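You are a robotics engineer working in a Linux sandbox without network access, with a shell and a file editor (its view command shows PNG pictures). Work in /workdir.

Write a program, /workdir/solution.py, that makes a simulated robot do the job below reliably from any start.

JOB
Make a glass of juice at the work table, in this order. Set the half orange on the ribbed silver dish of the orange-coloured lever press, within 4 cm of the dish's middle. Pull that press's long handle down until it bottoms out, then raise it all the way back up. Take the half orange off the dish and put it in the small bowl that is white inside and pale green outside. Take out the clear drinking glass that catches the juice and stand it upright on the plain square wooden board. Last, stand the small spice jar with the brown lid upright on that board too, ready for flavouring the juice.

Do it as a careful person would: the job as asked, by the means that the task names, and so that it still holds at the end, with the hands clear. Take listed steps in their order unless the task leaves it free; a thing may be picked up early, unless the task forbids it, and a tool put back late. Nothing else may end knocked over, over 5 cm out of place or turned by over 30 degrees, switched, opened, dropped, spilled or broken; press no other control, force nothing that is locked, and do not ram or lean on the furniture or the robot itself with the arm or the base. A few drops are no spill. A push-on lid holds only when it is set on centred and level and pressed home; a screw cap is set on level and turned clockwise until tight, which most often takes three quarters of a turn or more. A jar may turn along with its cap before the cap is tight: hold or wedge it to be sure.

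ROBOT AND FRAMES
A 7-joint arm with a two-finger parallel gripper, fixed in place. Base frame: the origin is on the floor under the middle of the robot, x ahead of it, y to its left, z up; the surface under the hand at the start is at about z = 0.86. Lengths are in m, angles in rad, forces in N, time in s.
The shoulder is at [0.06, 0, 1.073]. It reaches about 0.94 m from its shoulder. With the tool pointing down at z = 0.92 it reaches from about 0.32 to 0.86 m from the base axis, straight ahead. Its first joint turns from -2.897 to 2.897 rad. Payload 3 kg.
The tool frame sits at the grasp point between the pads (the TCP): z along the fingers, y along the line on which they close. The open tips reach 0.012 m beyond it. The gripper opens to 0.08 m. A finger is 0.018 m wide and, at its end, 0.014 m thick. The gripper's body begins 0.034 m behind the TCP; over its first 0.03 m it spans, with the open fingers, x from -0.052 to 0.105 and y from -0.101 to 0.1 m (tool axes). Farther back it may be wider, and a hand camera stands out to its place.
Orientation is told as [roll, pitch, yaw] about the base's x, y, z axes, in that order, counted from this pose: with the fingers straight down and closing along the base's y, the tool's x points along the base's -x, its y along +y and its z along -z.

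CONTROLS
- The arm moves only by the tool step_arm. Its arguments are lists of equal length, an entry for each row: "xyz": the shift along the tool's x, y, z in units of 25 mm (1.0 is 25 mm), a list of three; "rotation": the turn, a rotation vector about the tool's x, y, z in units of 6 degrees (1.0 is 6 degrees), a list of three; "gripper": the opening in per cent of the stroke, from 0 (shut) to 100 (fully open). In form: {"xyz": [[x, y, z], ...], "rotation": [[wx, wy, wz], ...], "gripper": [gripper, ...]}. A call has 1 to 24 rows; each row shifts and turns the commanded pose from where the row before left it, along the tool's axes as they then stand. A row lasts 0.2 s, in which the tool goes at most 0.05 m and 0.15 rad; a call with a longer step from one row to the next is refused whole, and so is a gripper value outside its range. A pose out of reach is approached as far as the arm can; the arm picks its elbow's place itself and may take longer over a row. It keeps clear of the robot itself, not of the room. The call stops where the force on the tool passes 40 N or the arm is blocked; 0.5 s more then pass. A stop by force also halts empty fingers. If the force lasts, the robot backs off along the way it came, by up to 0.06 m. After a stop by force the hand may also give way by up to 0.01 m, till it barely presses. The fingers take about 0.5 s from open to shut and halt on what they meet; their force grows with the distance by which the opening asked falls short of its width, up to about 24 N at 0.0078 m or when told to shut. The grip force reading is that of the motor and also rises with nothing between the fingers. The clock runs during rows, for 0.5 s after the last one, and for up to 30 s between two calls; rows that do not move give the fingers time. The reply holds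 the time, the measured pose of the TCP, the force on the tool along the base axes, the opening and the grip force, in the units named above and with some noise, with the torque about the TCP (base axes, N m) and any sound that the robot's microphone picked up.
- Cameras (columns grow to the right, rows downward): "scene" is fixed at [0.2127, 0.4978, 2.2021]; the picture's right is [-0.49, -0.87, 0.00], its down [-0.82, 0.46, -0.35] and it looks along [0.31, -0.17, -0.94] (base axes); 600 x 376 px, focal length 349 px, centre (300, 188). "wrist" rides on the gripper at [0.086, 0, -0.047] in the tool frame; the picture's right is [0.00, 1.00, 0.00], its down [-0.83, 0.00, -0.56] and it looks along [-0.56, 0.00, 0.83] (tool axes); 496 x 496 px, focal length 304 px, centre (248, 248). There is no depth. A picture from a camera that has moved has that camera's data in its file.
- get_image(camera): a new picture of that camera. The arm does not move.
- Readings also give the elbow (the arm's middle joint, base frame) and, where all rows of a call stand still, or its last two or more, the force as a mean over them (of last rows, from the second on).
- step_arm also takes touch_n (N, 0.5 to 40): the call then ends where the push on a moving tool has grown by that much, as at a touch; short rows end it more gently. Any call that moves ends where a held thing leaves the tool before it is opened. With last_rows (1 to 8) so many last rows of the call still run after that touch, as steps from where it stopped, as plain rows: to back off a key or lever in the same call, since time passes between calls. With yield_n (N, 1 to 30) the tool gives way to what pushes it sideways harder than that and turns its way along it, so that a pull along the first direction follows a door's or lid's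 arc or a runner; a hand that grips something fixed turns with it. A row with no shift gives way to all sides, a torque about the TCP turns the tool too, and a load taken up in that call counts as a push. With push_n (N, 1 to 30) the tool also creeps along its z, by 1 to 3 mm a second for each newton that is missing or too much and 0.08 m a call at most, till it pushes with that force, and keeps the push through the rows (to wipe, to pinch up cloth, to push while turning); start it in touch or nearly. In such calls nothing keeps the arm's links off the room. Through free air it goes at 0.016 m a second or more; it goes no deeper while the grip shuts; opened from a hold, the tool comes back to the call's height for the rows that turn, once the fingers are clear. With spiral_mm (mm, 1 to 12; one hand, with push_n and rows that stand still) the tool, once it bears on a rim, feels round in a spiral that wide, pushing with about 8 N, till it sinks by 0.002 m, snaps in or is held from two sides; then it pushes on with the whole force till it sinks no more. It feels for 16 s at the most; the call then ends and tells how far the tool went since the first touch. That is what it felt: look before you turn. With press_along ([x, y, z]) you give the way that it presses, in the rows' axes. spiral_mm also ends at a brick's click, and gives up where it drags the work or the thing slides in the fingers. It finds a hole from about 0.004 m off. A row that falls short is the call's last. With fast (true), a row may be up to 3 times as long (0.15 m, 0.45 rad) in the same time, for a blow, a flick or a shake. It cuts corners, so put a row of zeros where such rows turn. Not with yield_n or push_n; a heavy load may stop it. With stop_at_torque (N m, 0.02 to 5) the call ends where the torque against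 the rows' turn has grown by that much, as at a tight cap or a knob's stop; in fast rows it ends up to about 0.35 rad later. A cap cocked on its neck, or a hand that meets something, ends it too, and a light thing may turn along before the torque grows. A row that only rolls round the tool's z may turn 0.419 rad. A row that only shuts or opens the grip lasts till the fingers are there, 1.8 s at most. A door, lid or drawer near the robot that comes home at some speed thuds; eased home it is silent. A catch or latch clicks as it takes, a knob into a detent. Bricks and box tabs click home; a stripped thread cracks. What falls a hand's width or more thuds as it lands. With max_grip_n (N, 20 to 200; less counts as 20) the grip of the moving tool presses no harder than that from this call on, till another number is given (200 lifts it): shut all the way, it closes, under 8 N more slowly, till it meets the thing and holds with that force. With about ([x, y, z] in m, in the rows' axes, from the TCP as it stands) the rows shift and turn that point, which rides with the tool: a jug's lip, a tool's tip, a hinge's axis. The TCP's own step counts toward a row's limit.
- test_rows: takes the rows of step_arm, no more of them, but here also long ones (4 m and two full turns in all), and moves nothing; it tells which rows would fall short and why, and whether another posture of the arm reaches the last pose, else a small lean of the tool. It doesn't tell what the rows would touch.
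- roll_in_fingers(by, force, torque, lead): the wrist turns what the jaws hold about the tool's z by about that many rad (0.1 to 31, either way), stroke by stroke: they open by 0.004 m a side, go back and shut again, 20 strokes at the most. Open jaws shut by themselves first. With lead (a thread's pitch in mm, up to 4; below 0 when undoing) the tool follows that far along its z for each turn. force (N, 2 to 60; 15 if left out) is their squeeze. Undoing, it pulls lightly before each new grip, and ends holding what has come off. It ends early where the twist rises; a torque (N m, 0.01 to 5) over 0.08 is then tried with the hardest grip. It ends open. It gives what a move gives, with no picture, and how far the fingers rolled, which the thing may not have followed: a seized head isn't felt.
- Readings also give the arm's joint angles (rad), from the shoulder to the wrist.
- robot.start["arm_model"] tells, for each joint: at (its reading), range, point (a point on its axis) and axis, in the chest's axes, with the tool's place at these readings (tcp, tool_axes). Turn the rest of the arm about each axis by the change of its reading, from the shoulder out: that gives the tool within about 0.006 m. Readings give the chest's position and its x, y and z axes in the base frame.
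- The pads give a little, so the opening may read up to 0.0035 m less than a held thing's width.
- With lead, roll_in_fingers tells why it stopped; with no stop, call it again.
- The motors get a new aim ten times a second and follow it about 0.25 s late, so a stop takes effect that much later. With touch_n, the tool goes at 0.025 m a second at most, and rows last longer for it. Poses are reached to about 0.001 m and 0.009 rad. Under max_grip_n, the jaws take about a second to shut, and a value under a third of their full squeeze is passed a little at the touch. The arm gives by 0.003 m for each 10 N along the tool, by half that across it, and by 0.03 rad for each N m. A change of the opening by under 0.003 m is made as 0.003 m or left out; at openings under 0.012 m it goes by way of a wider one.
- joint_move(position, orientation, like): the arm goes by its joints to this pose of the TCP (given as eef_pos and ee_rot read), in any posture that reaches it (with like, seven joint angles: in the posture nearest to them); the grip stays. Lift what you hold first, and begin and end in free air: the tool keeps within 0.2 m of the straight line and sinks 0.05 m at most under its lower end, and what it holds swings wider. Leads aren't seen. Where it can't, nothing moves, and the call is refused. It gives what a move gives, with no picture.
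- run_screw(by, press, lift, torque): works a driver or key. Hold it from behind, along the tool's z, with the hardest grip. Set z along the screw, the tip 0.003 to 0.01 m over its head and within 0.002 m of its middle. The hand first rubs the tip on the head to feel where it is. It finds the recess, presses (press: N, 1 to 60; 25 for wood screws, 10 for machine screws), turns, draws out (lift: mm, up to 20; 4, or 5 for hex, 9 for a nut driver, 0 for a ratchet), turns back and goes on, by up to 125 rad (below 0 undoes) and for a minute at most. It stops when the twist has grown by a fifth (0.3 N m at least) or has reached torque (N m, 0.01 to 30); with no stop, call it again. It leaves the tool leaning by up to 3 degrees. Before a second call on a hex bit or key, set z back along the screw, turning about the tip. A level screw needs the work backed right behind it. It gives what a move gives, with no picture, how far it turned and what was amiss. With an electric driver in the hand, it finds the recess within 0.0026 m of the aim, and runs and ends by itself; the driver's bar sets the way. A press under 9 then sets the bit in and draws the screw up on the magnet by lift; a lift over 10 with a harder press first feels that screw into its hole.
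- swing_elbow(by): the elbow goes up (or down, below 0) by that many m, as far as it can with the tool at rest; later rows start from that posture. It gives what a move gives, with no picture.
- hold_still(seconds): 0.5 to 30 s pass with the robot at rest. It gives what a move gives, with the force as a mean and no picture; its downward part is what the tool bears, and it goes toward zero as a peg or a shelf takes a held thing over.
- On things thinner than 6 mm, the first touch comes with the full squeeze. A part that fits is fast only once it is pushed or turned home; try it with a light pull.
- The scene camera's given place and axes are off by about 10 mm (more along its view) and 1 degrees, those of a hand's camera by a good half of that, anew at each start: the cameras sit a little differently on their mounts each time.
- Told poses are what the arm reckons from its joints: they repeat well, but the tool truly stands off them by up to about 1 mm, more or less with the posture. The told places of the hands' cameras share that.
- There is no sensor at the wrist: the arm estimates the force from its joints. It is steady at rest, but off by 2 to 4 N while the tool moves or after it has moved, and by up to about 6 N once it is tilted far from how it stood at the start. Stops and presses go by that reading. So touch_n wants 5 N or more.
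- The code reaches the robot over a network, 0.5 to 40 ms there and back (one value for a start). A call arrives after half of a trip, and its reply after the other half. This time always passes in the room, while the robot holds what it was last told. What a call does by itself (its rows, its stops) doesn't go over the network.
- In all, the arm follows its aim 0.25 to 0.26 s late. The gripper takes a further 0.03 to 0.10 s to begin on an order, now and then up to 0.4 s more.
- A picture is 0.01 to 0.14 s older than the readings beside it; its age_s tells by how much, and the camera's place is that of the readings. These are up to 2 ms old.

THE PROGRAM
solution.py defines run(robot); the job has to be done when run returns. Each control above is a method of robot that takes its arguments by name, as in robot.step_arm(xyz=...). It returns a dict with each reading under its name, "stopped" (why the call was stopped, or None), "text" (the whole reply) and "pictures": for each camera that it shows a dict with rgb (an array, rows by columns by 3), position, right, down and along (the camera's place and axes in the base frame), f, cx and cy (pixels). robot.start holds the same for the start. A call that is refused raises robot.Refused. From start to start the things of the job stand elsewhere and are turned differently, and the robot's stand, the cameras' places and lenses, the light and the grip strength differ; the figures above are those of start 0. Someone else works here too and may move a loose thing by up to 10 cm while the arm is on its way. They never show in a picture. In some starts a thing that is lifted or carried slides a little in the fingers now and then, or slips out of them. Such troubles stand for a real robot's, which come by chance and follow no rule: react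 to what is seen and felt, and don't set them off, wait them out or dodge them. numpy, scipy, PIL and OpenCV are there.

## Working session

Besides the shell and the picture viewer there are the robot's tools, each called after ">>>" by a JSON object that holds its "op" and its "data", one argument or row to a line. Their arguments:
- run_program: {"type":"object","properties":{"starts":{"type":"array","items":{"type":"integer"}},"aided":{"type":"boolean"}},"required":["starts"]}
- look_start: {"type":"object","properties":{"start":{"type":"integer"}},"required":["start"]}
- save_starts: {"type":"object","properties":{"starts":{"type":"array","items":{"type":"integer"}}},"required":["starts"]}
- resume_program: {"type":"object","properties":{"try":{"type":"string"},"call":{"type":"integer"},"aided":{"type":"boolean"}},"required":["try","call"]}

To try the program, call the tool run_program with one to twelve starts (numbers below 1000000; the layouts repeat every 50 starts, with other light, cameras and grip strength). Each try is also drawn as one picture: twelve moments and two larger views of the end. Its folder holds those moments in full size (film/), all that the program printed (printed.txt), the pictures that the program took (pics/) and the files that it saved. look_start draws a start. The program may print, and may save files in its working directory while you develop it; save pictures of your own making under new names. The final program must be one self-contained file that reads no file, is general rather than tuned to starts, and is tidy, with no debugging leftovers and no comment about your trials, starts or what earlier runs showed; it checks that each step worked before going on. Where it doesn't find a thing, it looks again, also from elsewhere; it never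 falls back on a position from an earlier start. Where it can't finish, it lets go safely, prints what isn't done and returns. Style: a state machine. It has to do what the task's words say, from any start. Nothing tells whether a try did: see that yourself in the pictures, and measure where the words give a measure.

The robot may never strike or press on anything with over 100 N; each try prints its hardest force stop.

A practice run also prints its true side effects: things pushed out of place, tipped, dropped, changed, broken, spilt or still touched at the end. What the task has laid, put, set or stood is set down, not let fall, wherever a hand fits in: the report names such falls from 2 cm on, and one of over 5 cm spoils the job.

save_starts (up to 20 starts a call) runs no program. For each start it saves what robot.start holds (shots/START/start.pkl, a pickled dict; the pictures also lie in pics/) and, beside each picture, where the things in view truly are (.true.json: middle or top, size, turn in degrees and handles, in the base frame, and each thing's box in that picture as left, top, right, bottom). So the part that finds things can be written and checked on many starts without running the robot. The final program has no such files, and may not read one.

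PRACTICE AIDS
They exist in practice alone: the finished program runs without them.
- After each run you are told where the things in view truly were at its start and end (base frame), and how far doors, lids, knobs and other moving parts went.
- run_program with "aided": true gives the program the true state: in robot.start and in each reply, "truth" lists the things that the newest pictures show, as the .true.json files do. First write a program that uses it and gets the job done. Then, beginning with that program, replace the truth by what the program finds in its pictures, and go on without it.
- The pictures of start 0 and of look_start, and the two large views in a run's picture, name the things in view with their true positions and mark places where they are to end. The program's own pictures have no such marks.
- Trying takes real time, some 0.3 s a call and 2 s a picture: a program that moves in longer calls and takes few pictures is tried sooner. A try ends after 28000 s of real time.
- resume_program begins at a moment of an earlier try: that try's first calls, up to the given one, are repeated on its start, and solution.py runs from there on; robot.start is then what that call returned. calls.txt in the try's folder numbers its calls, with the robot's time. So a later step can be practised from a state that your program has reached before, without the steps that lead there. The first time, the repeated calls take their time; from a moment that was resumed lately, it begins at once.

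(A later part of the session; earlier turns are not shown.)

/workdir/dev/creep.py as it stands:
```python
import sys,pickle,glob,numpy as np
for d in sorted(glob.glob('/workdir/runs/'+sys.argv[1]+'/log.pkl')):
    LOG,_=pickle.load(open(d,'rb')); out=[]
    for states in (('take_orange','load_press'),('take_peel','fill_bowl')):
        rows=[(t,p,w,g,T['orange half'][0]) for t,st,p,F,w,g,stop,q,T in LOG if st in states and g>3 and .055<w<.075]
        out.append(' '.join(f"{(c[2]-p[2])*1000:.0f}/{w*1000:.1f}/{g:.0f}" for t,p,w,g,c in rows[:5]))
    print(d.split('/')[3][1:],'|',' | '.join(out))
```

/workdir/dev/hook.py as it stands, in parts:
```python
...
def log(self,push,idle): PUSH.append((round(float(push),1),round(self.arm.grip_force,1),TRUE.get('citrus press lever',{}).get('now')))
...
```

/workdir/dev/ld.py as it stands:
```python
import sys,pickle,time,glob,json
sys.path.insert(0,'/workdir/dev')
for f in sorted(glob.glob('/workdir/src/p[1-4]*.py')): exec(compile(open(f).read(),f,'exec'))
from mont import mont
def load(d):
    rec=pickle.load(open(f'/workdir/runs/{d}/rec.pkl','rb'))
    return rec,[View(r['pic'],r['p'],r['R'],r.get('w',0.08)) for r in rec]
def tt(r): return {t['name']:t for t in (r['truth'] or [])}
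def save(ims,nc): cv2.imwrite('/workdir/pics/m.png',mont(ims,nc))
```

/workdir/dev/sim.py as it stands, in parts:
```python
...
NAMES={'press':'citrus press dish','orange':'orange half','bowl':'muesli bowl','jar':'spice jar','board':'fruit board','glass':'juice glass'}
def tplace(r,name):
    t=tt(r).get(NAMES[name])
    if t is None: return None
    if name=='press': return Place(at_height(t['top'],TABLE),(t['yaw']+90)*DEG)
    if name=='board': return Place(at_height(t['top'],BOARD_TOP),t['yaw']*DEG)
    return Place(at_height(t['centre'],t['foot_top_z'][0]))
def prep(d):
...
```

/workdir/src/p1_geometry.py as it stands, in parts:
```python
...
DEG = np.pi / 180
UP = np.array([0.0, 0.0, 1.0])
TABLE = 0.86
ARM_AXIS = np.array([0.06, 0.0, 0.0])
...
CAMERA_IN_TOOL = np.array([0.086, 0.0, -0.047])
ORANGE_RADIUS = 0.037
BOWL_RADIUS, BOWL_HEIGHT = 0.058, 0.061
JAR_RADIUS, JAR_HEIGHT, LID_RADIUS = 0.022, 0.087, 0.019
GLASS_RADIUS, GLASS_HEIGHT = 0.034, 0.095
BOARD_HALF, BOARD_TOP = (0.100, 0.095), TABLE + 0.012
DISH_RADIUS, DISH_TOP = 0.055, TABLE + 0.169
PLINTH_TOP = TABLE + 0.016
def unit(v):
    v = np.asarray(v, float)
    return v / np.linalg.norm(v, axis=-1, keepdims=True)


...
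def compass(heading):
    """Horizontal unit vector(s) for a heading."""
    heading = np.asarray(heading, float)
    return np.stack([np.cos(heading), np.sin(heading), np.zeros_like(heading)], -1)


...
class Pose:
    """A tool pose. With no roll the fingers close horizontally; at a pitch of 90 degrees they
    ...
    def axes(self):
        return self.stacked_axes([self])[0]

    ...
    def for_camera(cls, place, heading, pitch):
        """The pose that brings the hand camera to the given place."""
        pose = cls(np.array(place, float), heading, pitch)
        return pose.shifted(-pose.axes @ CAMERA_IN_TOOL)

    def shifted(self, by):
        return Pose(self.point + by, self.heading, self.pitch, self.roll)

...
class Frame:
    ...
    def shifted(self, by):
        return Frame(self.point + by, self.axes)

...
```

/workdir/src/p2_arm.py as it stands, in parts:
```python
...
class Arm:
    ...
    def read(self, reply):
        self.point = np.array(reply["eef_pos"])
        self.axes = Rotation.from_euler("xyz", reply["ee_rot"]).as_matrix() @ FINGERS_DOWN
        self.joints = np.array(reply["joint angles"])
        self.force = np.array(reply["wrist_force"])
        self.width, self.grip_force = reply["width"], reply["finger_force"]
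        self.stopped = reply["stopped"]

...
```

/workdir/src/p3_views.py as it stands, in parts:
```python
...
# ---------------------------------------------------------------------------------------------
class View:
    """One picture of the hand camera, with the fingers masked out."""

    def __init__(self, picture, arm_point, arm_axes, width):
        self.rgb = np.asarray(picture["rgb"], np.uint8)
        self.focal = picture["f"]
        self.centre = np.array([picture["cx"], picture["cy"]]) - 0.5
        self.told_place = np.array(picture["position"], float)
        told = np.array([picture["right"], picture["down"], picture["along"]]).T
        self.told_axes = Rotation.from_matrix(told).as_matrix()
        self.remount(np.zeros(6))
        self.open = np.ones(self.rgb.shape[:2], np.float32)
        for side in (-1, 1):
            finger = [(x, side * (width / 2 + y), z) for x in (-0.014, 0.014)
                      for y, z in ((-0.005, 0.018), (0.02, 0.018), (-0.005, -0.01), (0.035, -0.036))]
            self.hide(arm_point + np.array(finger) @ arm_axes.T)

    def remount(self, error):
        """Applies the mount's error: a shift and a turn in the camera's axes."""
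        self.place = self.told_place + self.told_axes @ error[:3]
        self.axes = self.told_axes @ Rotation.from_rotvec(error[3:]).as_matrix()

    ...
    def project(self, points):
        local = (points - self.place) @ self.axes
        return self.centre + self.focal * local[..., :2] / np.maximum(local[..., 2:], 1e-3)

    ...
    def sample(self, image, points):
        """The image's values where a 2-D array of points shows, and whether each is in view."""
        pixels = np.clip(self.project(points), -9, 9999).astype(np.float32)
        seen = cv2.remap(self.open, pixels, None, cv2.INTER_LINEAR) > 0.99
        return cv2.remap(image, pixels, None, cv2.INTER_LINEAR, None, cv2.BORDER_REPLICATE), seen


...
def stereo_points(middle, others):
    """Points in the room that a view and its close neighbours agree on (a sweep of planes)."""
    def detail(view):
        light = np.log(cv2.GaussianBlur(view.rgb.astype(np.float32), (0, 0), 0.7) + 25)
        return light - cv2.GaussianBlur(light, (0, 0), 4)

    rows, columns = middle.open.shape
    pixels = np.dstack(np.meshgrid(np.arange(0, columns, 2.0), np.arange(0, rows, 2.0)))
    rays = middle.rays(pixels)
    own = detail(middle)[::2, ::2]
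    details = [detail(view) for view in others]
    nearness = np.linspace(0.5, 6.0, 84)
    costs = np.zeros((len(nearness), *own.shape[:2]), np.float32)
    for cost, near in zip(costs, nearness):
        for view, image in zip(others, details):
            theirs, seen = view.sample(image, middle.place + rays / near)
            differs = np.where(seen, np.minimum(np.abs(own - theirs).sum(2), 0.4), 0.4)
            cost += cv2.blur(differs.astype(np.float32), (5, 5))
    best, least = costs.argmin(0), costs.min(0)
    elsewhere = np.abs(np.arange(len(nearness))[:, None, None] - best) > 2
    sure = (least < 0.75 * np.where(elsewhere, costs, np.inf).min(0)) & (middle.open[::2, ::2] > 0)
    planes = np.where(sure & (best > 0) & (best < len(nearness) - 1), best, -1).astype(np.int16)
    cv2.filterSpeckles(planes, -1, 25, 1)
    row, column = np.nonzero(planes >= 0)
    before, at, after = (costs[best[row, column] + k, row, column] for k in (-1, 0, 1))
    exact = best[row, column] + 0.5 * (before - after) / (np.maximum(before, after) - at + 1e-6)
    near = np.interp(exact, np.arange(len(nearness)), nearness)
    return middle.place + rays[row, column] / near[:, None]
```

>>> {"op": "run_program", "data": {
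  "starts": [41,36,30,28,5],
  "aided": true
}}

```text
start 41: the program ran to its end; ended at 234 s after 131 calls; force stops 0; side effects: none; picture: runs/026_start41/film.png
truly, at the start (base frame, m): orange half middle [0.537, 0.162, 0.878], turned 166.0 degrees; citrus press dish top [0.655, 0.28, 1.029], turned -90.0 degrees; citrus press lever middle [0.776, 0.28, 1.212], turned to -0.0 degrees (shut 0.0, open 106.0); muesli bowl middle [0.832, 0.022, 0.89], turned 52.0 degrees; juice glass middle [0.655, 0.28, 0.924], turned 90.0 degrees; fruit board top [0.408, 0.518, 0.871], turned -71.0 degrees; spice jar middle [0.378, 0.061, 0.903], turned 153.0 degrees
truly, at the end (base frame, m): orange half middle [0.835, 0.022, 0.9], turned -41.0 degrees; citrus press dish top [0.655, 0.28, 1.029], turned -90.0 degrees; citrus press lever middle [0.776, 0.28, 1.212], turned to -0.0 degrees (shut 0.0, open 106.0); muesli bowl middle [0.832, 0.023, 0.89], turned 52.0 degrees; juice glass middle [0.435, 0.557, 0.92], turned 121.0 degrees; fruit board top [0.408, 0.518, 0.871], turned -71.0 degrees; spice jar middle [0.385, 0.477, 0.915], turned 168.0 degrees; lid middle [0.385, 0.477, 0.954], turned 168.0 degrees
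truly, parts that move: citrus press lever turns from 0 (shut) to 106 (open) degrees: -0 at the start, -0 to 96.5 on the way, -0 at the end; oat flaker crank turns from 0 (shut) to 360 (open) degrees: 0 at the start, 0 to 0 on the way, 0 at the end; churn crank turns from 0 (shut) to 360 (open) degrees: -0 at the start, -0 to -0 on the way, -0 at the end; nutcracker lever turns from 0 (shut) to 106 (open) degrees: -0 at the start, -0 to -0 on the way, -0 at the end; churn paddle turns from 0 (shut) to 360 (open) degrees: -0 at the start, -0 to -0 on the way, -0 at the end
  push (28.0, 13.1, 96.5) lever -0.0
  plan fill_bowl turn 158 pitch 130 [6.202e+00 3.889e+00 4.000e-03 1.100e-02 0.000e+00]
  plan take_glass turn 105 pitch 170 [ 1.5658e+01  0.0000e+00  7.4000e-02 -2.0000e-03  4.6500e-01]

start 36: the program ran to its end; ended at 244 s after 132 calls; force stops 0; side effects: none; picture: runs/026_start36/film.png
truly, at the start (base frame, m): orange half middle [0.457, 0.123, 0.878], turned 180.0 degrees; citrus press dish top [0.655, 0.28, 1.029], turned -90.0 degrees; citrus press lever middle [0.776, 0.28, 1.212], turned to -0.0 degrees (shut 0.0, open 106.0); muesli bowl middle [0.858, 0.146, 0.89], turned 98.0 degrees; juice glass middle [0.655, 0.28, 0.924], turned 90.0 degrees; fruit board top [0.438, 0.546, 0.871], turned 80.0 degrees; spice jar middle [0.458, -0.225, 0.903], turned 112.0 degrees
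truly, at the end (base frame, m): orange half middle [0.861, 0.148, 0.9], turned 115.0 degrees; citrus press dish top [0.655, 0.28, 1.029], turned -90.0 degrees; citrus press lever middle [0.776, 0.28, 1.212], turned to -0.0 degrees (shut 0.0, open 106.0); muesli bowl middle [0.858, 0.146, 0.89], turned 98.0 degrees; juice glass middle [0.465, 0.585, 0.92], turned 156.0 degrees; fruit board top [0.438, 0.546, 0.871], turned 80.0 degrees; spice jar middle [0.414, 0.506, 0.915], turned 165.0 degrees; lid middle [0.414, 0.506, 0.954], turned 165.0 degrees
truly, parts that move: citrus press lever turns from 0 (shut) to 106 (open) degrees: -0 at the start, -0 to 96.4 on the way, -0 at the end; oat flaker crank turns from 0 (shut) to 360 (open) degrees: 0 at the start, 0 to 0 on the way, 0 at the end; churn crank turns from 0 (shut) to 360 (open) degrees: -0 at the start, -0 to -0 on the way, -0 at the end; nutcracker lever turns from 0 (shut) to 106 (open) degrees: -0 at the start, -0 to -0 on the way, -0 at the end; churn paddle turns from 0 (shut) to 360 (open) degrees: -0 at the start, -0 to -0 on the way, -0 at the end
  push (27.7, 14.1, 96.4) lever -0.0

start 30: the program ran to its end; ended at 52 s after 34 calls; force stops 0; side effects: none; picture: runs/026_start30/film.png
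truly, at the start (base frame, m): orange half middle [0.353, -0.289, 0.878], turned 141.0 degrees; citrus press dish top [0.626, -0.301, 1.029], turned -135.0 degrees; citrus press lever middle [0.712, -0.386, 1.212], turned to -0.0 degrees (shut 0.0, open 106.0); muesli bowl middle [0.515, -0.645, 0.89], turned 150.0 degrees; juice glass middle [0.626, -0.301, 0.924], turned 45.0 degrees; fruit board top [0.676, 0.074, 0.871], turned -10.0 degrees; spice jar middle [0.297, -0.482, 0.903], turned -101.0 degrees
truly, at the end (base frame, m): orange half middle [0.324, -0.362, 0.878], turned 139.0 degrees; citrus press dish top [0.626, -0.301, 1.029], turned -135.0 degrees; citrus press lever middle [0.712, -0.386, 1.212], turned to -0.0 degrees (shut 0.0, open 106.0); muesli bowl middle [0.515, -0.645, 0.89], turned 150.0 degrees; fruit board top [0.676, 0.074, 0.871], turned -10.0 degrees; spice jar middle [0.297, -0.482, 0.903], turned -101.0 degrees; lid middle [0.297, -0.482, 0.942], turned -101.0 degrees; citrus press middle [0.587, -0.262, 0.976], turned -135.0 degrees; oat flaker crank middle [0.501, -0.657, 1.026], turned to 0.0 degrees (shut 0.0, open 360.0); walnut middle [0.759, -0.129, 0.881], turned 45.0 degrees
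truly, parts that move: citrus press lever turns from 0 (shut) to 106 (open) degrees: -0 at the start, -0 to -0 on the way, -0 at the end; oat flaker crank turns from 0 (shut) to 360 (open) degrees: 0 at the start, 0 to 0 on the way, 0 at the end
  MOVED orange half [0.353, -0.289, 0.878] [0.324, -0.362, 0.878] tcp [ 0.35 -0.29  0.92] t 44.9
take_orange: the fingers missed the orange

start 28: the program ran to its end; ended at 54 s after 37 calls; force stops 0; side effects: orange half was dropped, not set down; orange half was let fall 7 cm into its place; picture: runs/026_start28/film.png
truly, at the start (base frame, m): orange half middle [0.346, -0.183, 0.878], turned 126.0 degrees; citrus press dish top [0.661, -0.265, 1.029], turned -135.0 degrees; citrus press lever middle [0.747, -0.351, 1.212], turned to -0.0 degrees (shut 0.0, open 106.0); muesli bowl middle [0.602, -0.409, 0.89], turned -129.0 degrees; juice glass middle [0.661, -0.265, 0.924], turned 45.0 degrees; fruit board top [0.697, 0.126, 0.871], turned -87.0 degrees; spice jar middle [0.131, -0.357, 0.903], turned 137.0 degrees
truly, at the end (base frame, m): orange half middle [0.431, -0.107, 0.88], turned -8.0 degrees; citrus press dish top [0.661, -0.265, 1.029], turned -135.0 degrees; citrus press lever middle [0.747, -0.351, 1.212], turned to -0.0 degrees (shut 0.0, open 106.0); muesli bowl middle [0.602, -0.409, 0.89], turned -129.0 degrees; fruit board top [0.697, 0.126, 0.871], turned -87.0 degrees; spice jar middle [0.131, -0.357, 0.903], turned 137.0 degrees; citrus press middle [0.622, -0.226, 0.976], turned -135.0 degrees; lid middle [0.131, -0.357, 0.942], turned 137.0 degrees; walnut middle [0.795, -0.094, 0.881], turned 45.0 degrees; walnut middle [0.819, -0.12, 0.877], turned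 53.0 degrees; fruit board middle [0.697, 0.126, 0.866], turned -87.0 degrees; walnut middle [0.833, -0.063, 0.88], turned 46.0 degrees; nut tray middle [0.841, -0.078, 0.87], turned 45.0 degrees; walnut middle [0.858, -0.094, 0.881], turned 45.0 degrees; walnut middle [0.857, -0.031, 0.88], turned 45.0 degrees
truly, parts that move: citrus press lever turns from 0 (shut) to 106 (open) degrees: -0 at the start, -0 to -0 on the way, -0 at the end
  stop load_press 53.8 [ 0.45  -0.177  0.986] [-0.8 -1.  -0.8] stopped in row 11: the held thing left the tool; the commanded pose is
load_press: stopped in row 11: the held thing left the tool; the commanded pose is now the measured one

start 5: the program ran to its end; ended at 53 s after 35 calls; force stops 0; side effects: none; picture: runs/026_start5/film.png
truly, at the start (base frame, m): orange half middle [0.312, 0.196, 0.878], turned -95.0 degrees; citrus press dish top [0.605, 0.28, 1.029], turned -90.0 degrees; citrus press lever middle [0.726, 0.28, 1.212], turned to -0.0 degrees (shut 0.0, open 106.0); muesli bowl middle [0.758, 0.05, 0.89], turned -89.0 degrees; juice glass middle [0.605, 0.28, 0.924], turned 90.0 degrees; fruit board top [0.354, 0.601, 0.871], turned 178.0 degrees; spice jar middle [0.542, -0.129, 0.903], turned -23.0 degrees
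truly, at the end (base frame, m): orange half middle [0.31, 0.099, 0.878], turned -95.0 degrees; citrus press dish top [0.605, 0.28, 1.029], turned -90.0 degrees; citrus press lever middle [0.726, 0.28, 1.212], turned to -0.0 degrees (shut 0.0, open 106.0); muesli bowl middle [0.758, 0.05, 0.89], turned -89.0 degrees; fruit board top [0.354, 0.601, 0.871], turned 178.0 degrees; spice jar middle [0.542, -0.129, 0.903], turned -23.0 degrees; citrus press middle [0.55, 0.28, 0.976], turned -90.0 degrees; walnut middle [0.578, 0.496, 0.881], turned 90.0 degrees; lid middle [0.542, -0.129, 0.942], turned -23.0 degrees; fruit board middle [0.354, 0.601, 0.866], turned 178.0 degrees; walnut middle [0.614, 0.494, 0.877], turned 98.0 degrees; walnut middle [0.583, 0.545, 0.88], turned 91.0 degrees; nut tray middle [0.6, 0.54, 0.87], turned 90.0 degrees
truly, parts that move: citrus press lever turns from 0 (shut) to 106 (open) degrees: -0 at the start, -0 to -0 on the way, -0 at the end; oat flaker crank turns from 0 (shut) to 360 (open) degrees: 0 at the start, 0 to 0 on the way, 0 at the end
  MOVED orange half [0.312, 0.196, 0.878] [0.31, 0.099, 0.878] tcp [0.31 0.2  0.92] t 46.8
take_orange: the fingers missed the orange
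```

```bash
cd /workdir; python dev/creep.py '026*'
```

```text
26_start28 | 3/67.6/17 2/67.6/16 | 
26_start30 |  | 
26_start36 | 3/68.0/19 3/67.8/19 0/66.7/19 -0/66.7/19 0/66.7/19 | -2/66.2/17 -2/66.2/17 -2/66.2/17 -2/66.2/17 -2/66.2/17
26_start41 | 2/67.9/16 2/67.4/19 2/67.4/19 1/67.4/18 1/67.4/19 | -3/66.7/17 -2/66.7/17 -2/66.7/17 -2/66.7/17 -1/66.7/18
26_start5 |  | 
```

```bash
cd /workdir; python - <<'E'
p='src/p3_views.py'; s=open(p).read()
print(s[s.index("    near = np.interp"):])
E
cat > dev/t4.py <<'E'
from sim import *
import glob
D=[d.split('/')[3] for d in sorted(glob.glob('/workdir/runs/02[2-6]*/rec.pkl'))]
rows={}
def tone(rgb):
    l=np.log(rgb.astype(np.float32)+12); return np.stack([l.mean(-1),l[...,0]-l[...,2],l[...,0]-l[...,1]],-1)
for d in D:
    rec,V,pts=prep(d); P=[];T=[]
    for i,p in zip((2,5,8,11),pts):
        px=np.clip(V[i].project(p).round().astype(int),0,495); t=tone(cv2.GaussianBlur(V[i].rgb,(0,0),1))[px[:,1],px[:,0]]
        m=abs(p[:,2]-TABLE)<.006
        if m.sum()>500: t[:,0]-=np.median(t[m,0]); P.append(p);T.append(t)
    P=np.concatenate(P);T=np.concatenate(T); m=abs(P[:,2]-TABLE)<.006; tb=np.median(T[m],0); T-=tb
    A=np.c_[P[m,:2]-P[m,:2].mean(0),np.ones(m.sum())]; co=np.linalg.lstsq(A,P[m,2]-TABLE,rcond=None)[0]
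    o=f"{d[2:]:11s} tab {tb[1:].round(2)} z{co[2]*1000:5.1f}"
    for n,r0,r1,z0,z1 in (('orange',0,.028,.01,.05),('bowl',.045,.056,.04,.07),('jar',0,.014,.07,.1),('press',0,.045,.14,.18),('board',0,.08,-.01,.03)):
        c=tplace(rec[12],n)
        if c is None: o+=f' {n} -'; continue
        r=np.hypot(*(P-c.point).T[:2]); k=(r>=r0)&(r<r1)&(P[:,2]>TABLE+z0)&(P[:,2]<TABLE+z1)
        o+=f" | {k.sum():4d} {(np.median(P[k,2])-TABLE)*1000:3.0f} "+' '.join(f'{x:5.2f}' for x in np.median(T[k],0)) if k.any() else ' | none'
    print(o)
E
cd dev; time python t4.py
```

```text
    near = np.interp(exact, np.arange(len(nearness)), nearness)
    return middle.place + rays[row, column] / near[:, None]

2_start1    tab [0.37 0.16] z -2.0 |   23  11  0.20  0.47  0.28 |   86  42  0.19 -0.34 -0.17 |   15  83  0.11 -0.26 -0.05 |  902 144  0.17 -0.40 -0.18 |  833  -6  0.06 -0.05 -0.02
2_start17   tab [0.45 0.21] z -2.4 |  345  21 -0.11  0.27  0.10 |  370  57  0.17 -0.38 -0.19 |   29  81 -0.63  0.04  0.14 | 1022 160 -0.03 -0.41 -0.17 | 1302   9  0.09 -0.12 -0.07
3_start0    tab [0.46 0.19] z -1.2 |  156  17  0.01  0.63  0.29 |  407  49  0.47 -0.41 -0.19 |   83  76 -0.91  0.47  0.25 | 1175 157  0.22 -0.48 -0.20 | 1178   4  0.23 -0.10 -0.04
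3_start14   tab [0.4  0.21] z -1.0 |  201  23 -0.11  0.47  0.27 |  578  54  0.23 -0.38 -0.19 |   62  87 -0.38 -0.18  0.01 |  947 162  0.10 -0.42 -0.20 | 1044   7  0.09 -0.11 -0.05
3_start18   tab [0.54 0.24] z -0.2 |  276  19 -0.00  0.58  0.29 |  497  51  0.57 -0.43 -0.20 |   17  77 -0.86  0.47  0.25 |  852 155  0.18 -0.50 -0.21 |  871   4  0.16 -0.11 -0.04
3_start2    tab [0.41 0.17] z -1.5 |  350  18 -0.12  0.54  0.27 |  448  51  0.32 -0.39 -0.18 |   73  79 -1.04  0.41  0.26 | 1209 156  0.04 -0.44 -0.19 |  904   3  0.09 -0.09 -0.03
3_start20   tab [0.39 0.18] z -1.5 |  294  20 -0.01  0.29  0.21 |  380  48  0.35 -0.39 -0.18 |   56  75 -0.78  0.31  0.21 |  951 157 -0.02 -0.42 -0.19 | 1159   2  0.06 -0.10 -0.06
3_start28   tab [0.4  0.18] z  1.4 |  306  26 -0.07  0.28  0.22 |  322  61  0.14 -0.29 -0.16 | none | 1325 173  0.06 -0.40 -0.18 | 3364  18  0.07 -0.12 -0.05
3_start3    tab [0.46 0.2 ] z  2.1 |  320  26 -0.03  0.41  0.25 |  482  59  0.24 -0.39 -0.18 |   61  87 -1.00  0.49  0.27 | 1091 168  0.11 -0.46 -0.20 | 1260  18  0.18 -0.12 -0.04
3_start30   tab [0.51 0.22] z -1.0 |  143  16  0.03  0.57  0.31 |  189  51  0.37 -0.39 -0.19 |   21  75 -0.82  0.49  0.25 | 1321 159  0.21 -0.46 -0.20 | 1854   7  0.11 -0.12 -0.04
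3_start34   tab [0.37 0.15] z -0.7 |  174  22 -0.08  0.23  0.19 |  425  53  0.15 -0.35 -0.15 |   60  77 -0.71  0.21  0.21 |  997 161  0.05 -0.37 -0.15 | 1239   6  0.04 -0.18 -0.12
3_start41   tab [0.46 0.21] z -2.4 |  214  22 -0.06  0.27  0.19 |  447  53  0.23 -0.37 -0.18 |  128  82 -0.69  0.18  0.18 |  968 158  0.05 -0.44 -0.19 | 1423   5  0.06 -0.13 -0.05
3_start49   tab [0.47 0.23] z -1.2 |  303  19  0.13  0.95  0.34 |  276  47  0.54 -0.40 -0.19 |   28  80 -0.74  0.56  0.32 |  993 155  0.31 -0.46 -0.20 | 1215   2  0.19 -0.06 -0.03
3_start9    tab [0.41 0.18] z  0.2 |  155  19 -0.16  0.47  0.26 |  366  51  0.36 -0.40 -0.20 |   50  78 -0.47  0.34  0.23 | 1158 156  0.26 -0.45 -0.20 | 1142   3  0.10 -0.10 -0.04
4_start17   tab [0.47 0.23] z -1.4 |  399  23 -0.09  0.27  0.09 |  382  54  0.18 -0.39 -0.20 |   42  81 -0.61  0.03  0.12 |  920 161  0.01 -0.44 -0.20 | 1344  10  0.11 -0.15 -0.09
4_start20   tab [0.41 0.18] z -1.8 |  300  20 -0.03  0.29  0.21 |  336  50  0.34 -0.41 -0.18 |   71  77 -0.87  0.35  0.24 |  983 157 -0.02 -0.44 -0.20 | 1123   3  0.08 -0.12 -0.06
4_start24   tab [0.41 0.17] z -1.9 |  186  18 -0.15  0.93  0.36 |  396  54  0.25 -0.38 -0.18 |   49  81 -0.76  0.28  0.22 | 1027 159  0.06 -0.45 -0.19 | 1302   5  0.14 -0.05 -0.02
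4_start3    tab [0.46 0.2 ] z  2.2 |  356  27 -0.07  0.49  0.27 |  550  62  0.25 -0.39 -0.18 |   69  85 -0.99  0.47  0.27 | 1177 168  0.09 -0.45 -0.20 | 1251  14  0.16 -0.11 -0.04
4_start30   tab [0.51 0.22] z -0.7 |  109  16  0.19  0.57  0.31 |  181  48  0.53 -0.38 -0.18 |   20  74 -0.67  0.52  0.26 | 1224 155  0.32 -0.46 -0.20 | 1686  -1  0.07 -0.11 -0.04
4_start34   tab [0.37 0.16] z -1.7 |  148  21 -0.09  0.26  0.19 |  344  50  0.16 -0.36 -0.16 |   58  75 -0.72  0.22  0.21 | 1000 159  0.05 -0.38 -0.16 | 1259   9  0.04 -0.19 -0.13
4_start36   tab [0.4  0.18] z -1.4 |  135  20 -0.04  0.63  0.32 |  457  51  0.42 -0.37 -0.18 |   15  81 -0.90  0.54  0.29 |  985 157  0.09 -0.42 -0.19 | 1877   7  0.13 -0.07 -0.03
4_start41   tab [0.43 0.2 ] z -1.6 |  213  24 -0.03  0.23  0.19 |  392  52  0.29 -0.35 -0.18 |  136  80 -0.64  0.21  0.18 | 1065 159  0.07 -0.42 -0.19 | 1459   8  0.07 -0.10 -0.04
5_start20   tab [0.4  0.18] z -1.1 |  310  20 -0.04  0.32  0.22 |  360  50  0.33 -0.39 -0.18 |   62  76 -0.76  0.28  0.21 |  956 158 -0.03 -0.43 -0.19 | 1133   8  0.07 -0.11 -0.06
5_start36   tab [0.4  0.18] z -1.6 |  146  19 -0.05  0.72  0.33 |  448  50  0.44 -0.38 -0.18 |   18  82 -0.89  0.54  0.29 | 1002 158  0.09 -0.42 -0.19 | 1884   7  0.14 -0.07 -0.03
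5_start41   tab [0.46 0.21] z -1.7 |  221  22 -0.05  0.23  0.19 |  483  52  0.25 -0.37 -0.18 |  146  83 -0.69  0.19  0.18 | 1121 160  0.04 -0.44 -0.19 | 1501  10  0.08 -0.13 -0.05
6_start28   tab [0.44 0.18] z  1.4 |  299  23 -0.07  0.25  0.22 |  434  59  0.14 -0.34 -0.17 | none | 1443 168  0.10 -0.44 -0.19 | 3408  18  0.09 -0.16 -0.06
6_start30   tab [0.53 0.23] z -1.4 |  158  17  0.03  0.45  0.29 |  198  53  0.34 -0.41 -0.19 |   43  76 -0.87  0.50  0.25 | 1327 161  0.19 -0.48 -0.20 | 1380   5  0.12 -0.14 -0.04
6_start36   tab [0.42 0.19] z -1.9 |  158  20 -0.07  0.64  0.32 |  439  50  0.46 -0.39 -0.19 |   19  79 -0.79  0.50  0.28 |  998 159  0.09 -0.44 -0.19 | 1880   8  0.14 -0.09 -0.04
6_start41   tab [0.46 0.21] z -2.4 |  218  22 -0.05  0.21  0.19 |  422  54  0.24 -0.37 -0.18 |  143  81 -0.69  0.19  0.18 | 1058 159  0.04 -0.44 -0.19 | 1514   8  0.08 -0.13 -0.05
6_start5    tab [0.35 0.14] z -2.7 |  411  21 -0.11  0.48  0.28 |  465  50  0.29 -0.38 -0.18 |   72  77 -0.98  0.48  0.27 | 1212 159  0.09 -0.43 -0.19 | 1324   7  0.12 -0.09 -0.04
real	1m46.855s
user	1m56.959s
sys	0m5.015s
```

```bash
cd /workdir; cat dev/truth.py | head -30; cat > dev/t5.py <<'E'
from sim import *
rec,V,pts=prep('023_start9')
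T={}
for s in range(50):
    d={}
    for f in glob.glob(f'/workdir/shots/{s}/pics/*.true.json'):
        j=json.load(open(f)); j=j if isinstance(j,list) else j.get('things',j)
        for t in j: d[t['name']]=t
    T[s]=d
pickle.dump(T,open('T50.pkl','wb'))
r=rec[2]; camR=r['R'].T@V[2].told_axes
def mk(pose,w):
    ax=pose.axes@camR; pic=dict(r['pic'],position=pose.point+pose.axes@CAMERA_IN_TOOL,right=ax[:,0],down=ax[:,1],along=ax[:,2])
    return View(pic,pose.point,pose.axes,w)
def triple(h,w,rad,z,turn,pitch):
    m=Pose.for_camera(ARM_AXIS+rad*compass(h)+z*UP,h+turn*DEG,pitch*DEG)
    return [mk(m.shifted(s),w) for s in (0.05*compass(h+np.pi/2),0*UP,-0.05*compass(h))]
for w in (0.08,0.0):
  for hs in ([50,17,-16,-49],[60,35,10,-20,-55],[55,25,-5,-35,-65]):
    for rad in (.48,.44):
        tr=[triple(h*DEG,w,rad,1.44,170,136) for h in hs]; out={}
        for n,rr in (('orange',.04),('jar',.025),('bowl',.06),('press',.06),('board',.11)):
            cnt=[]
            for s in range(50):
                t=T[s].get(NAMES[n])
                if t is None: continue
                c=np.array(t.get('top',t.get('centre'))); ring=(c+rr*compass(np.arange(12)*30*DEG))[None]
                cnt.append(sum(np.mean([v.sample(v.open,ring)[1] for v in x],0).__gt__(.9).mean()>.8 for x in tr))
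            out[n]=np.bincount(cnt,minlength=3)[:3].tolist()
        print(w,hs,rad,out)
E
cd dev; python t5.py
```

```text
import json,pickle,numpy as np
def truth(s):
    T={}
    for c in('wrist','scene'):
        for t in json.load(open(f'/workdir/shots/{s}/pics/000_{c}.true.json'))['things']: T[t['name']]=t
    return T
def start(s): return pickle.load(open(f'/workdir/shots/{s}/start.pkl','rb'))
if __name__=='__main__':
  for s in range(50):
    T=truth(s); d=start(s)
    g=lambda n,k:(T[n][k] if n in T else None)
    print(s,'eef',d['eef_pos'],'dish',g('citrus press dish','top'),g('citrus press dish','yaw'),'or',g('orange half','centre'),g('orange half','size'),'bowl',g('muesli bowl','centre'),'jar',g('spice jar','centre'),'brd',g('fruit board','top'),g('fruit board','yaw'),'gl',g('juice glass','centre'), g('juice glass','size'))
0.08 [50, 17, -16, -49] 0.48 {'orange': [0, 39, 11], 'jar': [1, 30, 19], 'bowl': [0, 12, 38], 'press': [0, 9, 41], 'board': [0, 50, 0]}
0.08 [50, 17, -16, -49] 0.44 {'orange': [0, 33, 17], 'jar': [1, 17, 32], 'bowl': [0, 6, 44], 'press': [0, 8, 42], 'board': [0, 48, 2]}
0.08 [60, 35, 10, -20, -55] 0.48 {'orange': [0, 30, 20], 'jar': [2, 25, 22], 'bowl': [0, 7, 25], 'press': [0, 4, 46], 'board': [0, 34, 16]}
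0.08 [60, 35, 10, -20, -55] 0.44 {'orange': [0, 17, 33], 'jar': [1, 17, 29], 'bowl': [0, 1, 22], 'press': [0, 3, 47], 'board': [0, 13, 37]}
0.08 [55, 25, -5, -35, -65] 0.48 {'orange': [0, 33, 17], 'jar': [2, 31, 17], 'bowl': [0, 4, 45], 'press': [0, 38, 12], 'board': [0, 48, 2]}
0.08 [55, 25, -5, -35, -65] 0.44 {'orange': [0, 32, 18], 'jar': [0, 25, 22], 'bowl': [0, 1, 43], 'press': [0, 34, 16], 'board': [0, 46, 4]}
0.0 [50, 17, -16, -49] 0.48 {'orange': [31, 18, 0], 'jar': [14, 24, 2], 'bowl': [2, 4, 39], 'press': [0, 7, 43], 'board': [2, 42, 6]}
0.0 [50, 17, -16, -49] 0.44 {'orange': [28, 18, 2], 'jar': [9, 22, 5], 'bowl': [0, 2, 41], 'press': [0, 7, 43], 'board': [0, 43, 7]}
0.0 [60, 35, 10, -20, -55] 0.48 {'orange': [26, 21, 2], 'jar': [13, 24, 3], 'bowl': [0, 5, 14], 'press': [0, 3, 46], 'board': [1, 12, 34]}
0.0 [60, 35, 10, -20, -55] 0.44 {'orange': [24, 17, 5], 'jar': [7, 23, 6], 'bowl': [0, 1, 15], 'press': [0, 3, 46], 'board': [0, 10, 37]}
0.0 [55, 25, -5, -35, -65] 0.48 {'orange': [28, 20, 1], 'jar': [18, 19, 5], 'bowl': [0, 3, 34], 'press': [0, 37, 13], 'board': [0, 33, 17]}
0.0 [55, 25, -5, -35, -65] 0.44 {'orange': [25, 18, 1], 'jar': [7, 21, 7], 'bowl': [0, 0, 33], 'press': [0, 34, 16], 'board': [0, 32, 18]}
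```

```bash
cd /workdir; cat > dev/t6.py <<'E'
from sim import *
ims=[]
for d in ['022_start1','023_start28','024_start30','023_start49','023_start14','024_start34']:
    rec,V,pts=prep(d); P=np.concatenate(pts)
    n,e=np.histogram(P[:,2],np.arange(.83,.89,.002)); z=e[n.argmax()]+.001; z=np.median(P[abs(P[:,2]-z)<.005,2])
    print(d,round(z,4),[round(float(np.median(p[abs(p[:,2]-z)<.007,2])-z)*1000,1) for p in pts if (abs(p[:,2]-z)<.007).sum()>2000])
    q=P[(P[:,2]>z-.02)]; q=q[np.argsort(q[:,2])]; im=np.zeros((400,530,3),np.uint8)
    c=tplace(rec[12],'press').point
    col=cv2.applyColorMap(np.clip((q[:,2]-z+.01)/.04*255,0,255).astype(np.uint8)[:,None],cv2.COLORMAP_TURBO)[:,0]
    u=(265-(q[:,1]-c[1])*400).astype(int); v=(180-(q[:,0]-c[0])*400).astype(int); ok=(u>=0)&(u<530)&(v>=0)&(v<400); im[v[ok],u[ok]]=col[ok]
    im=np.where(im.any(2,keepdims=True),im,cv2.dilate(im,np.ones((2,2),np.uint8))); ims.append(im)
save(ims,3)
E
cd dev; python t6.py
```

```text
022_start1 0.8369 [0.3, -0.7, 0.1]
023_start28 0.8709 [1.3, 0.8, -0.9]
024_start30 0.8488 [-0.5, 0.7, -1.8, 0.3]
023_start49 0.8497 [0.1, 3.1, 0.3, -1.3]
023_start14 0.8553 [0.5, 3.8, -1.5, 1.3]
024_start34 0.854 [-0.9, 2.6, 1.3]
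```

View /workdir/pics/m.png

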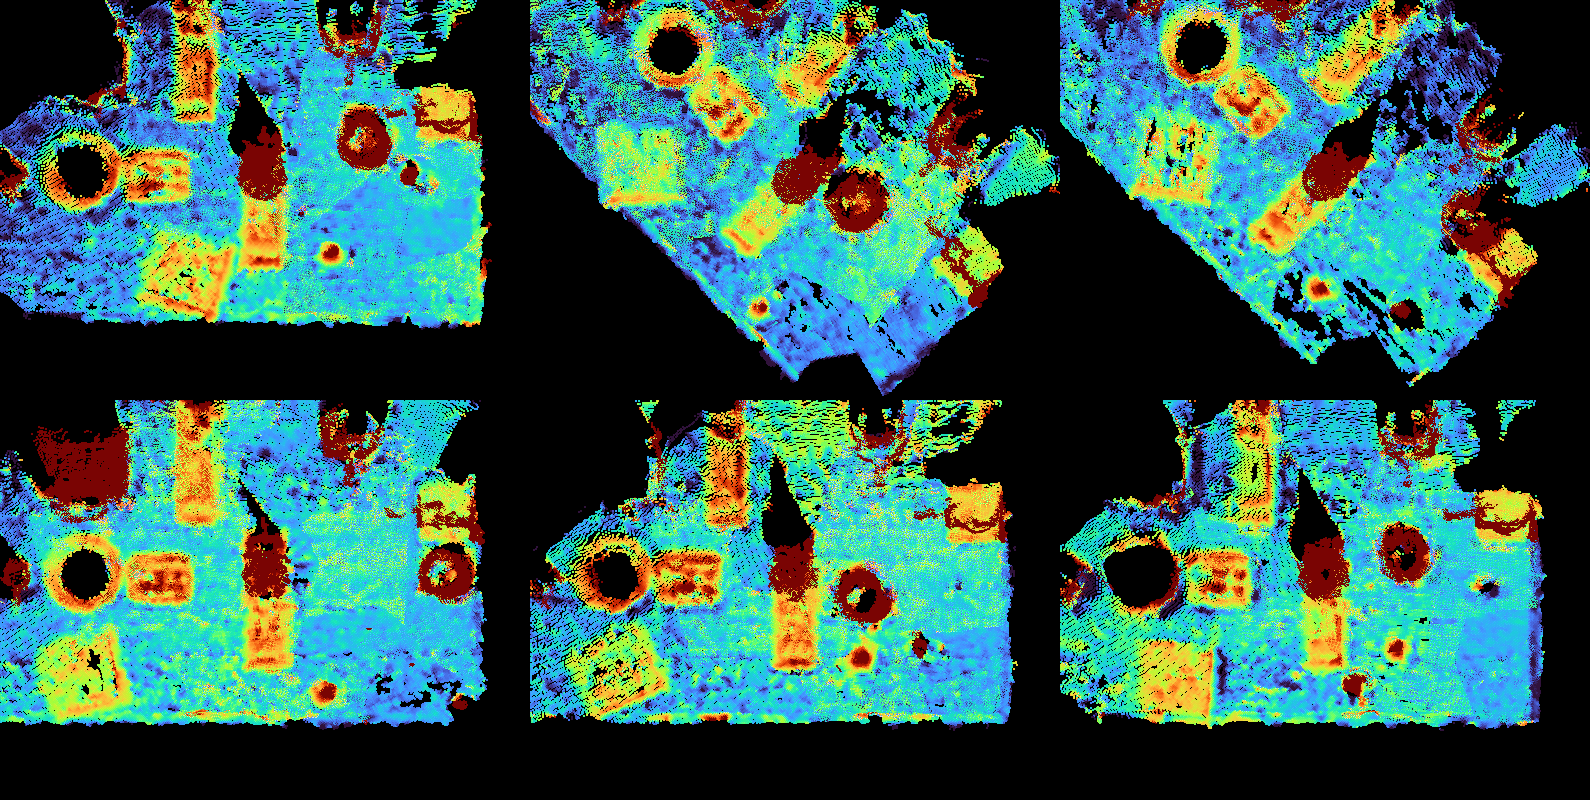

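```bash
cd /workdir; python - <<'E'
p='src/p3_views.py'; s=open(p).read()
s=s.replace('''        self.focal = picture["f"]
''','''        self.tones = np.log(cv2.GaussianBlur(self.rgb.astype(np.float32), (0, 0), 0.7) + 12) @ TONES
        self.focal = picture["f"]
''')
s=s.replace('''class View:''','''# From the logarithms of red, green and blue to lightness, warmth and redness.
TONES = np.array([[1 / 3, 1, 1], [1 / 3, 0, -1], [1 / 3, -1, 0]], np.float32)


class View:''')
open(p,'w').write(s)
E
cat > src/p3b_shapes.py <<'E'


# ---------------------------------------------------------------------------------------------
# Outlines of the things, and how well a picture bears them out
# ---------------------------------------------------------------------------------------------
def circle(radius, z):
    return radius * compass(np.arange(0, 360, 7.5) * DEG) + z * UP


def rectangle(back, front, half_width, z):
    return np.array(list(product((back, front), (-half_width, half_width), (z,))))


DOME = np.concatenate([circle(ORANGE_RADIUS * np.cos(a), ORANGE_RADIUS * np.sin(a))
                       for a in np.arange(0, 90, 10) * DEG])
# Each thing's convex parts, as points counted from its foot.
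PARTS = {
    "orange": [DOME],
    "bowl": [circle(BOWL_RADIUS, BOWL_HEIGHT)],
    "jar": [circle(LID_RADIUS, JAR_HEIGHT),
            np.r_[circle(JAR_RADIUS, 0), circle(JAR_RADIUS, 0.07), circle(LID_RADIUS, JAR_HEIGHT)]],
    "glass": [circle(GLASS_RADIUS, GLASS_HEIGHT),
              np.r_[circle(0.028, 0), circle(GLASS_RADIUS, GLASS_HEIGHT)]],
    "press": [circle(DISH_RADIUS, DISH_TOP - TABLE), rectangle(-0.22, 0.11, 0.05, PLINTH_TOP - TABLE),
              rectangle(-0.180, -0.164, 0.04, PLINTH_TOP - TABLE)],
    "board": [rectangle(-BOARD_HALF[0], BOARD_HALF[0], BOARD_HALF[1], 0)],
}


def placed(points, feet, headings):
    """The points of a thing for each of several places."""
    turns = Rotation.from_rotvec(np.outer(headings, UP)).as_matrix()
    return feet[:, None] + points @ turns.transpose(0, 2, 1)


def outline(view, part, place, count=48):
    """Evenly spaced points of a part that lie on its outline in a view, and the outward
    directions in the picture."""
    pixels = view.project(placed(part, place.point[None], [place.heading])[0])
    corners = cv2.convexHull(pixels.astype(np.float32), returnPoints=False)[:, 0]
    corners = np.r_[corners, corners[0]]
    sides = np.diff(pixels[corners], axis=0)
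    lengths = np.r_[0, np.cumsum(np.linalg.norm(sides, axis=1))]
    at = np.interp((np.arange(count) + 0.5) / count * lengths[-1], lengths, np.arange(len(corners)))
    side, share = at.astype(int), (at % 1)[:, None]
    points = part[corners[side]] * (1 - share) + part[corners[side + 1]] * share
    return points, unit(sides[side] @ [[0, -1], [1, 0]])
E
cat > dev/t7.py <<'E'
from sim import *
def fixz(V,pts):
    P=np.concatenate(pts); n,e=np.histogram(P[:,2],np.arange(.82,.90,.002)); z=e[n.argmax()]+.001; z=np.median(P[abs(P[:,2]-z)<.005,2])
    v=V[2]; err=np.r_[v.told_axes.T@(v.place+(TABLE-z)*UP-v.told_place),Rotation.from_matrix(v.told_axes.T@v.axes).as_rotvec()]
    for v in V: v.remount(err)
    return err
if __name__=='__main__':
  ims=[]
  for d in sys.argv[1].split(','):
    rec,V,pts=prep(d); print(d,(fixz(V,pts)*1000).round(1))
    for k,n in ((13,'press'),(14,'orange'),(17,'orange'),(18,'bowl'),(20,'glass'),(23,'jar'),(21,'board'),(24,'board')):
        v=V[k]; pl=tplace(rec[min(k+1,len(rec)-1)] if n!='orange' else rec[k],n); im=cv2.resize(v.rgb[:,:,::-1],None,fx=2,fy=2,interpolation=cv2.INTER_CUBIC); allp=[]
        for part in PARTS[n]:
            p,nn=outline(v,part,pl); px=v.project(placed(p,pl.point[None],[pl.heading])[0])*2+.5; allp.append(px)
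            for a,b in zip(px,nn): cv2.circle(im,a.round().astype(int),1,(255,0,0),-1); cv2.line(im,(a+4*b).round().astype(int),(a+8*b).round().astype(int),(0,255,0),1)
        allp=np.clip(np.concatenate(allp),0,991); c=(allp.min(0)+allp.max(0))/2; r=np.ptp(allp,axis=0).max()/2+20
        M=np.array([[200/r,0,200-200/r*c[0]],[0,200/r,200-200/r*c[1]]]); ims.append(cv2.warpAffine(im,M,(400,400)))
  save(ims,4)
E
cd dev; python t7.py 022_start1,023_start14
```

```text
022_start1 [  5.7 -11.5  -2.1   6.7   6.3   5.5]
023_start14 [-3.8 -2.2  3.3 -2.1 -9.8  1.2]
```

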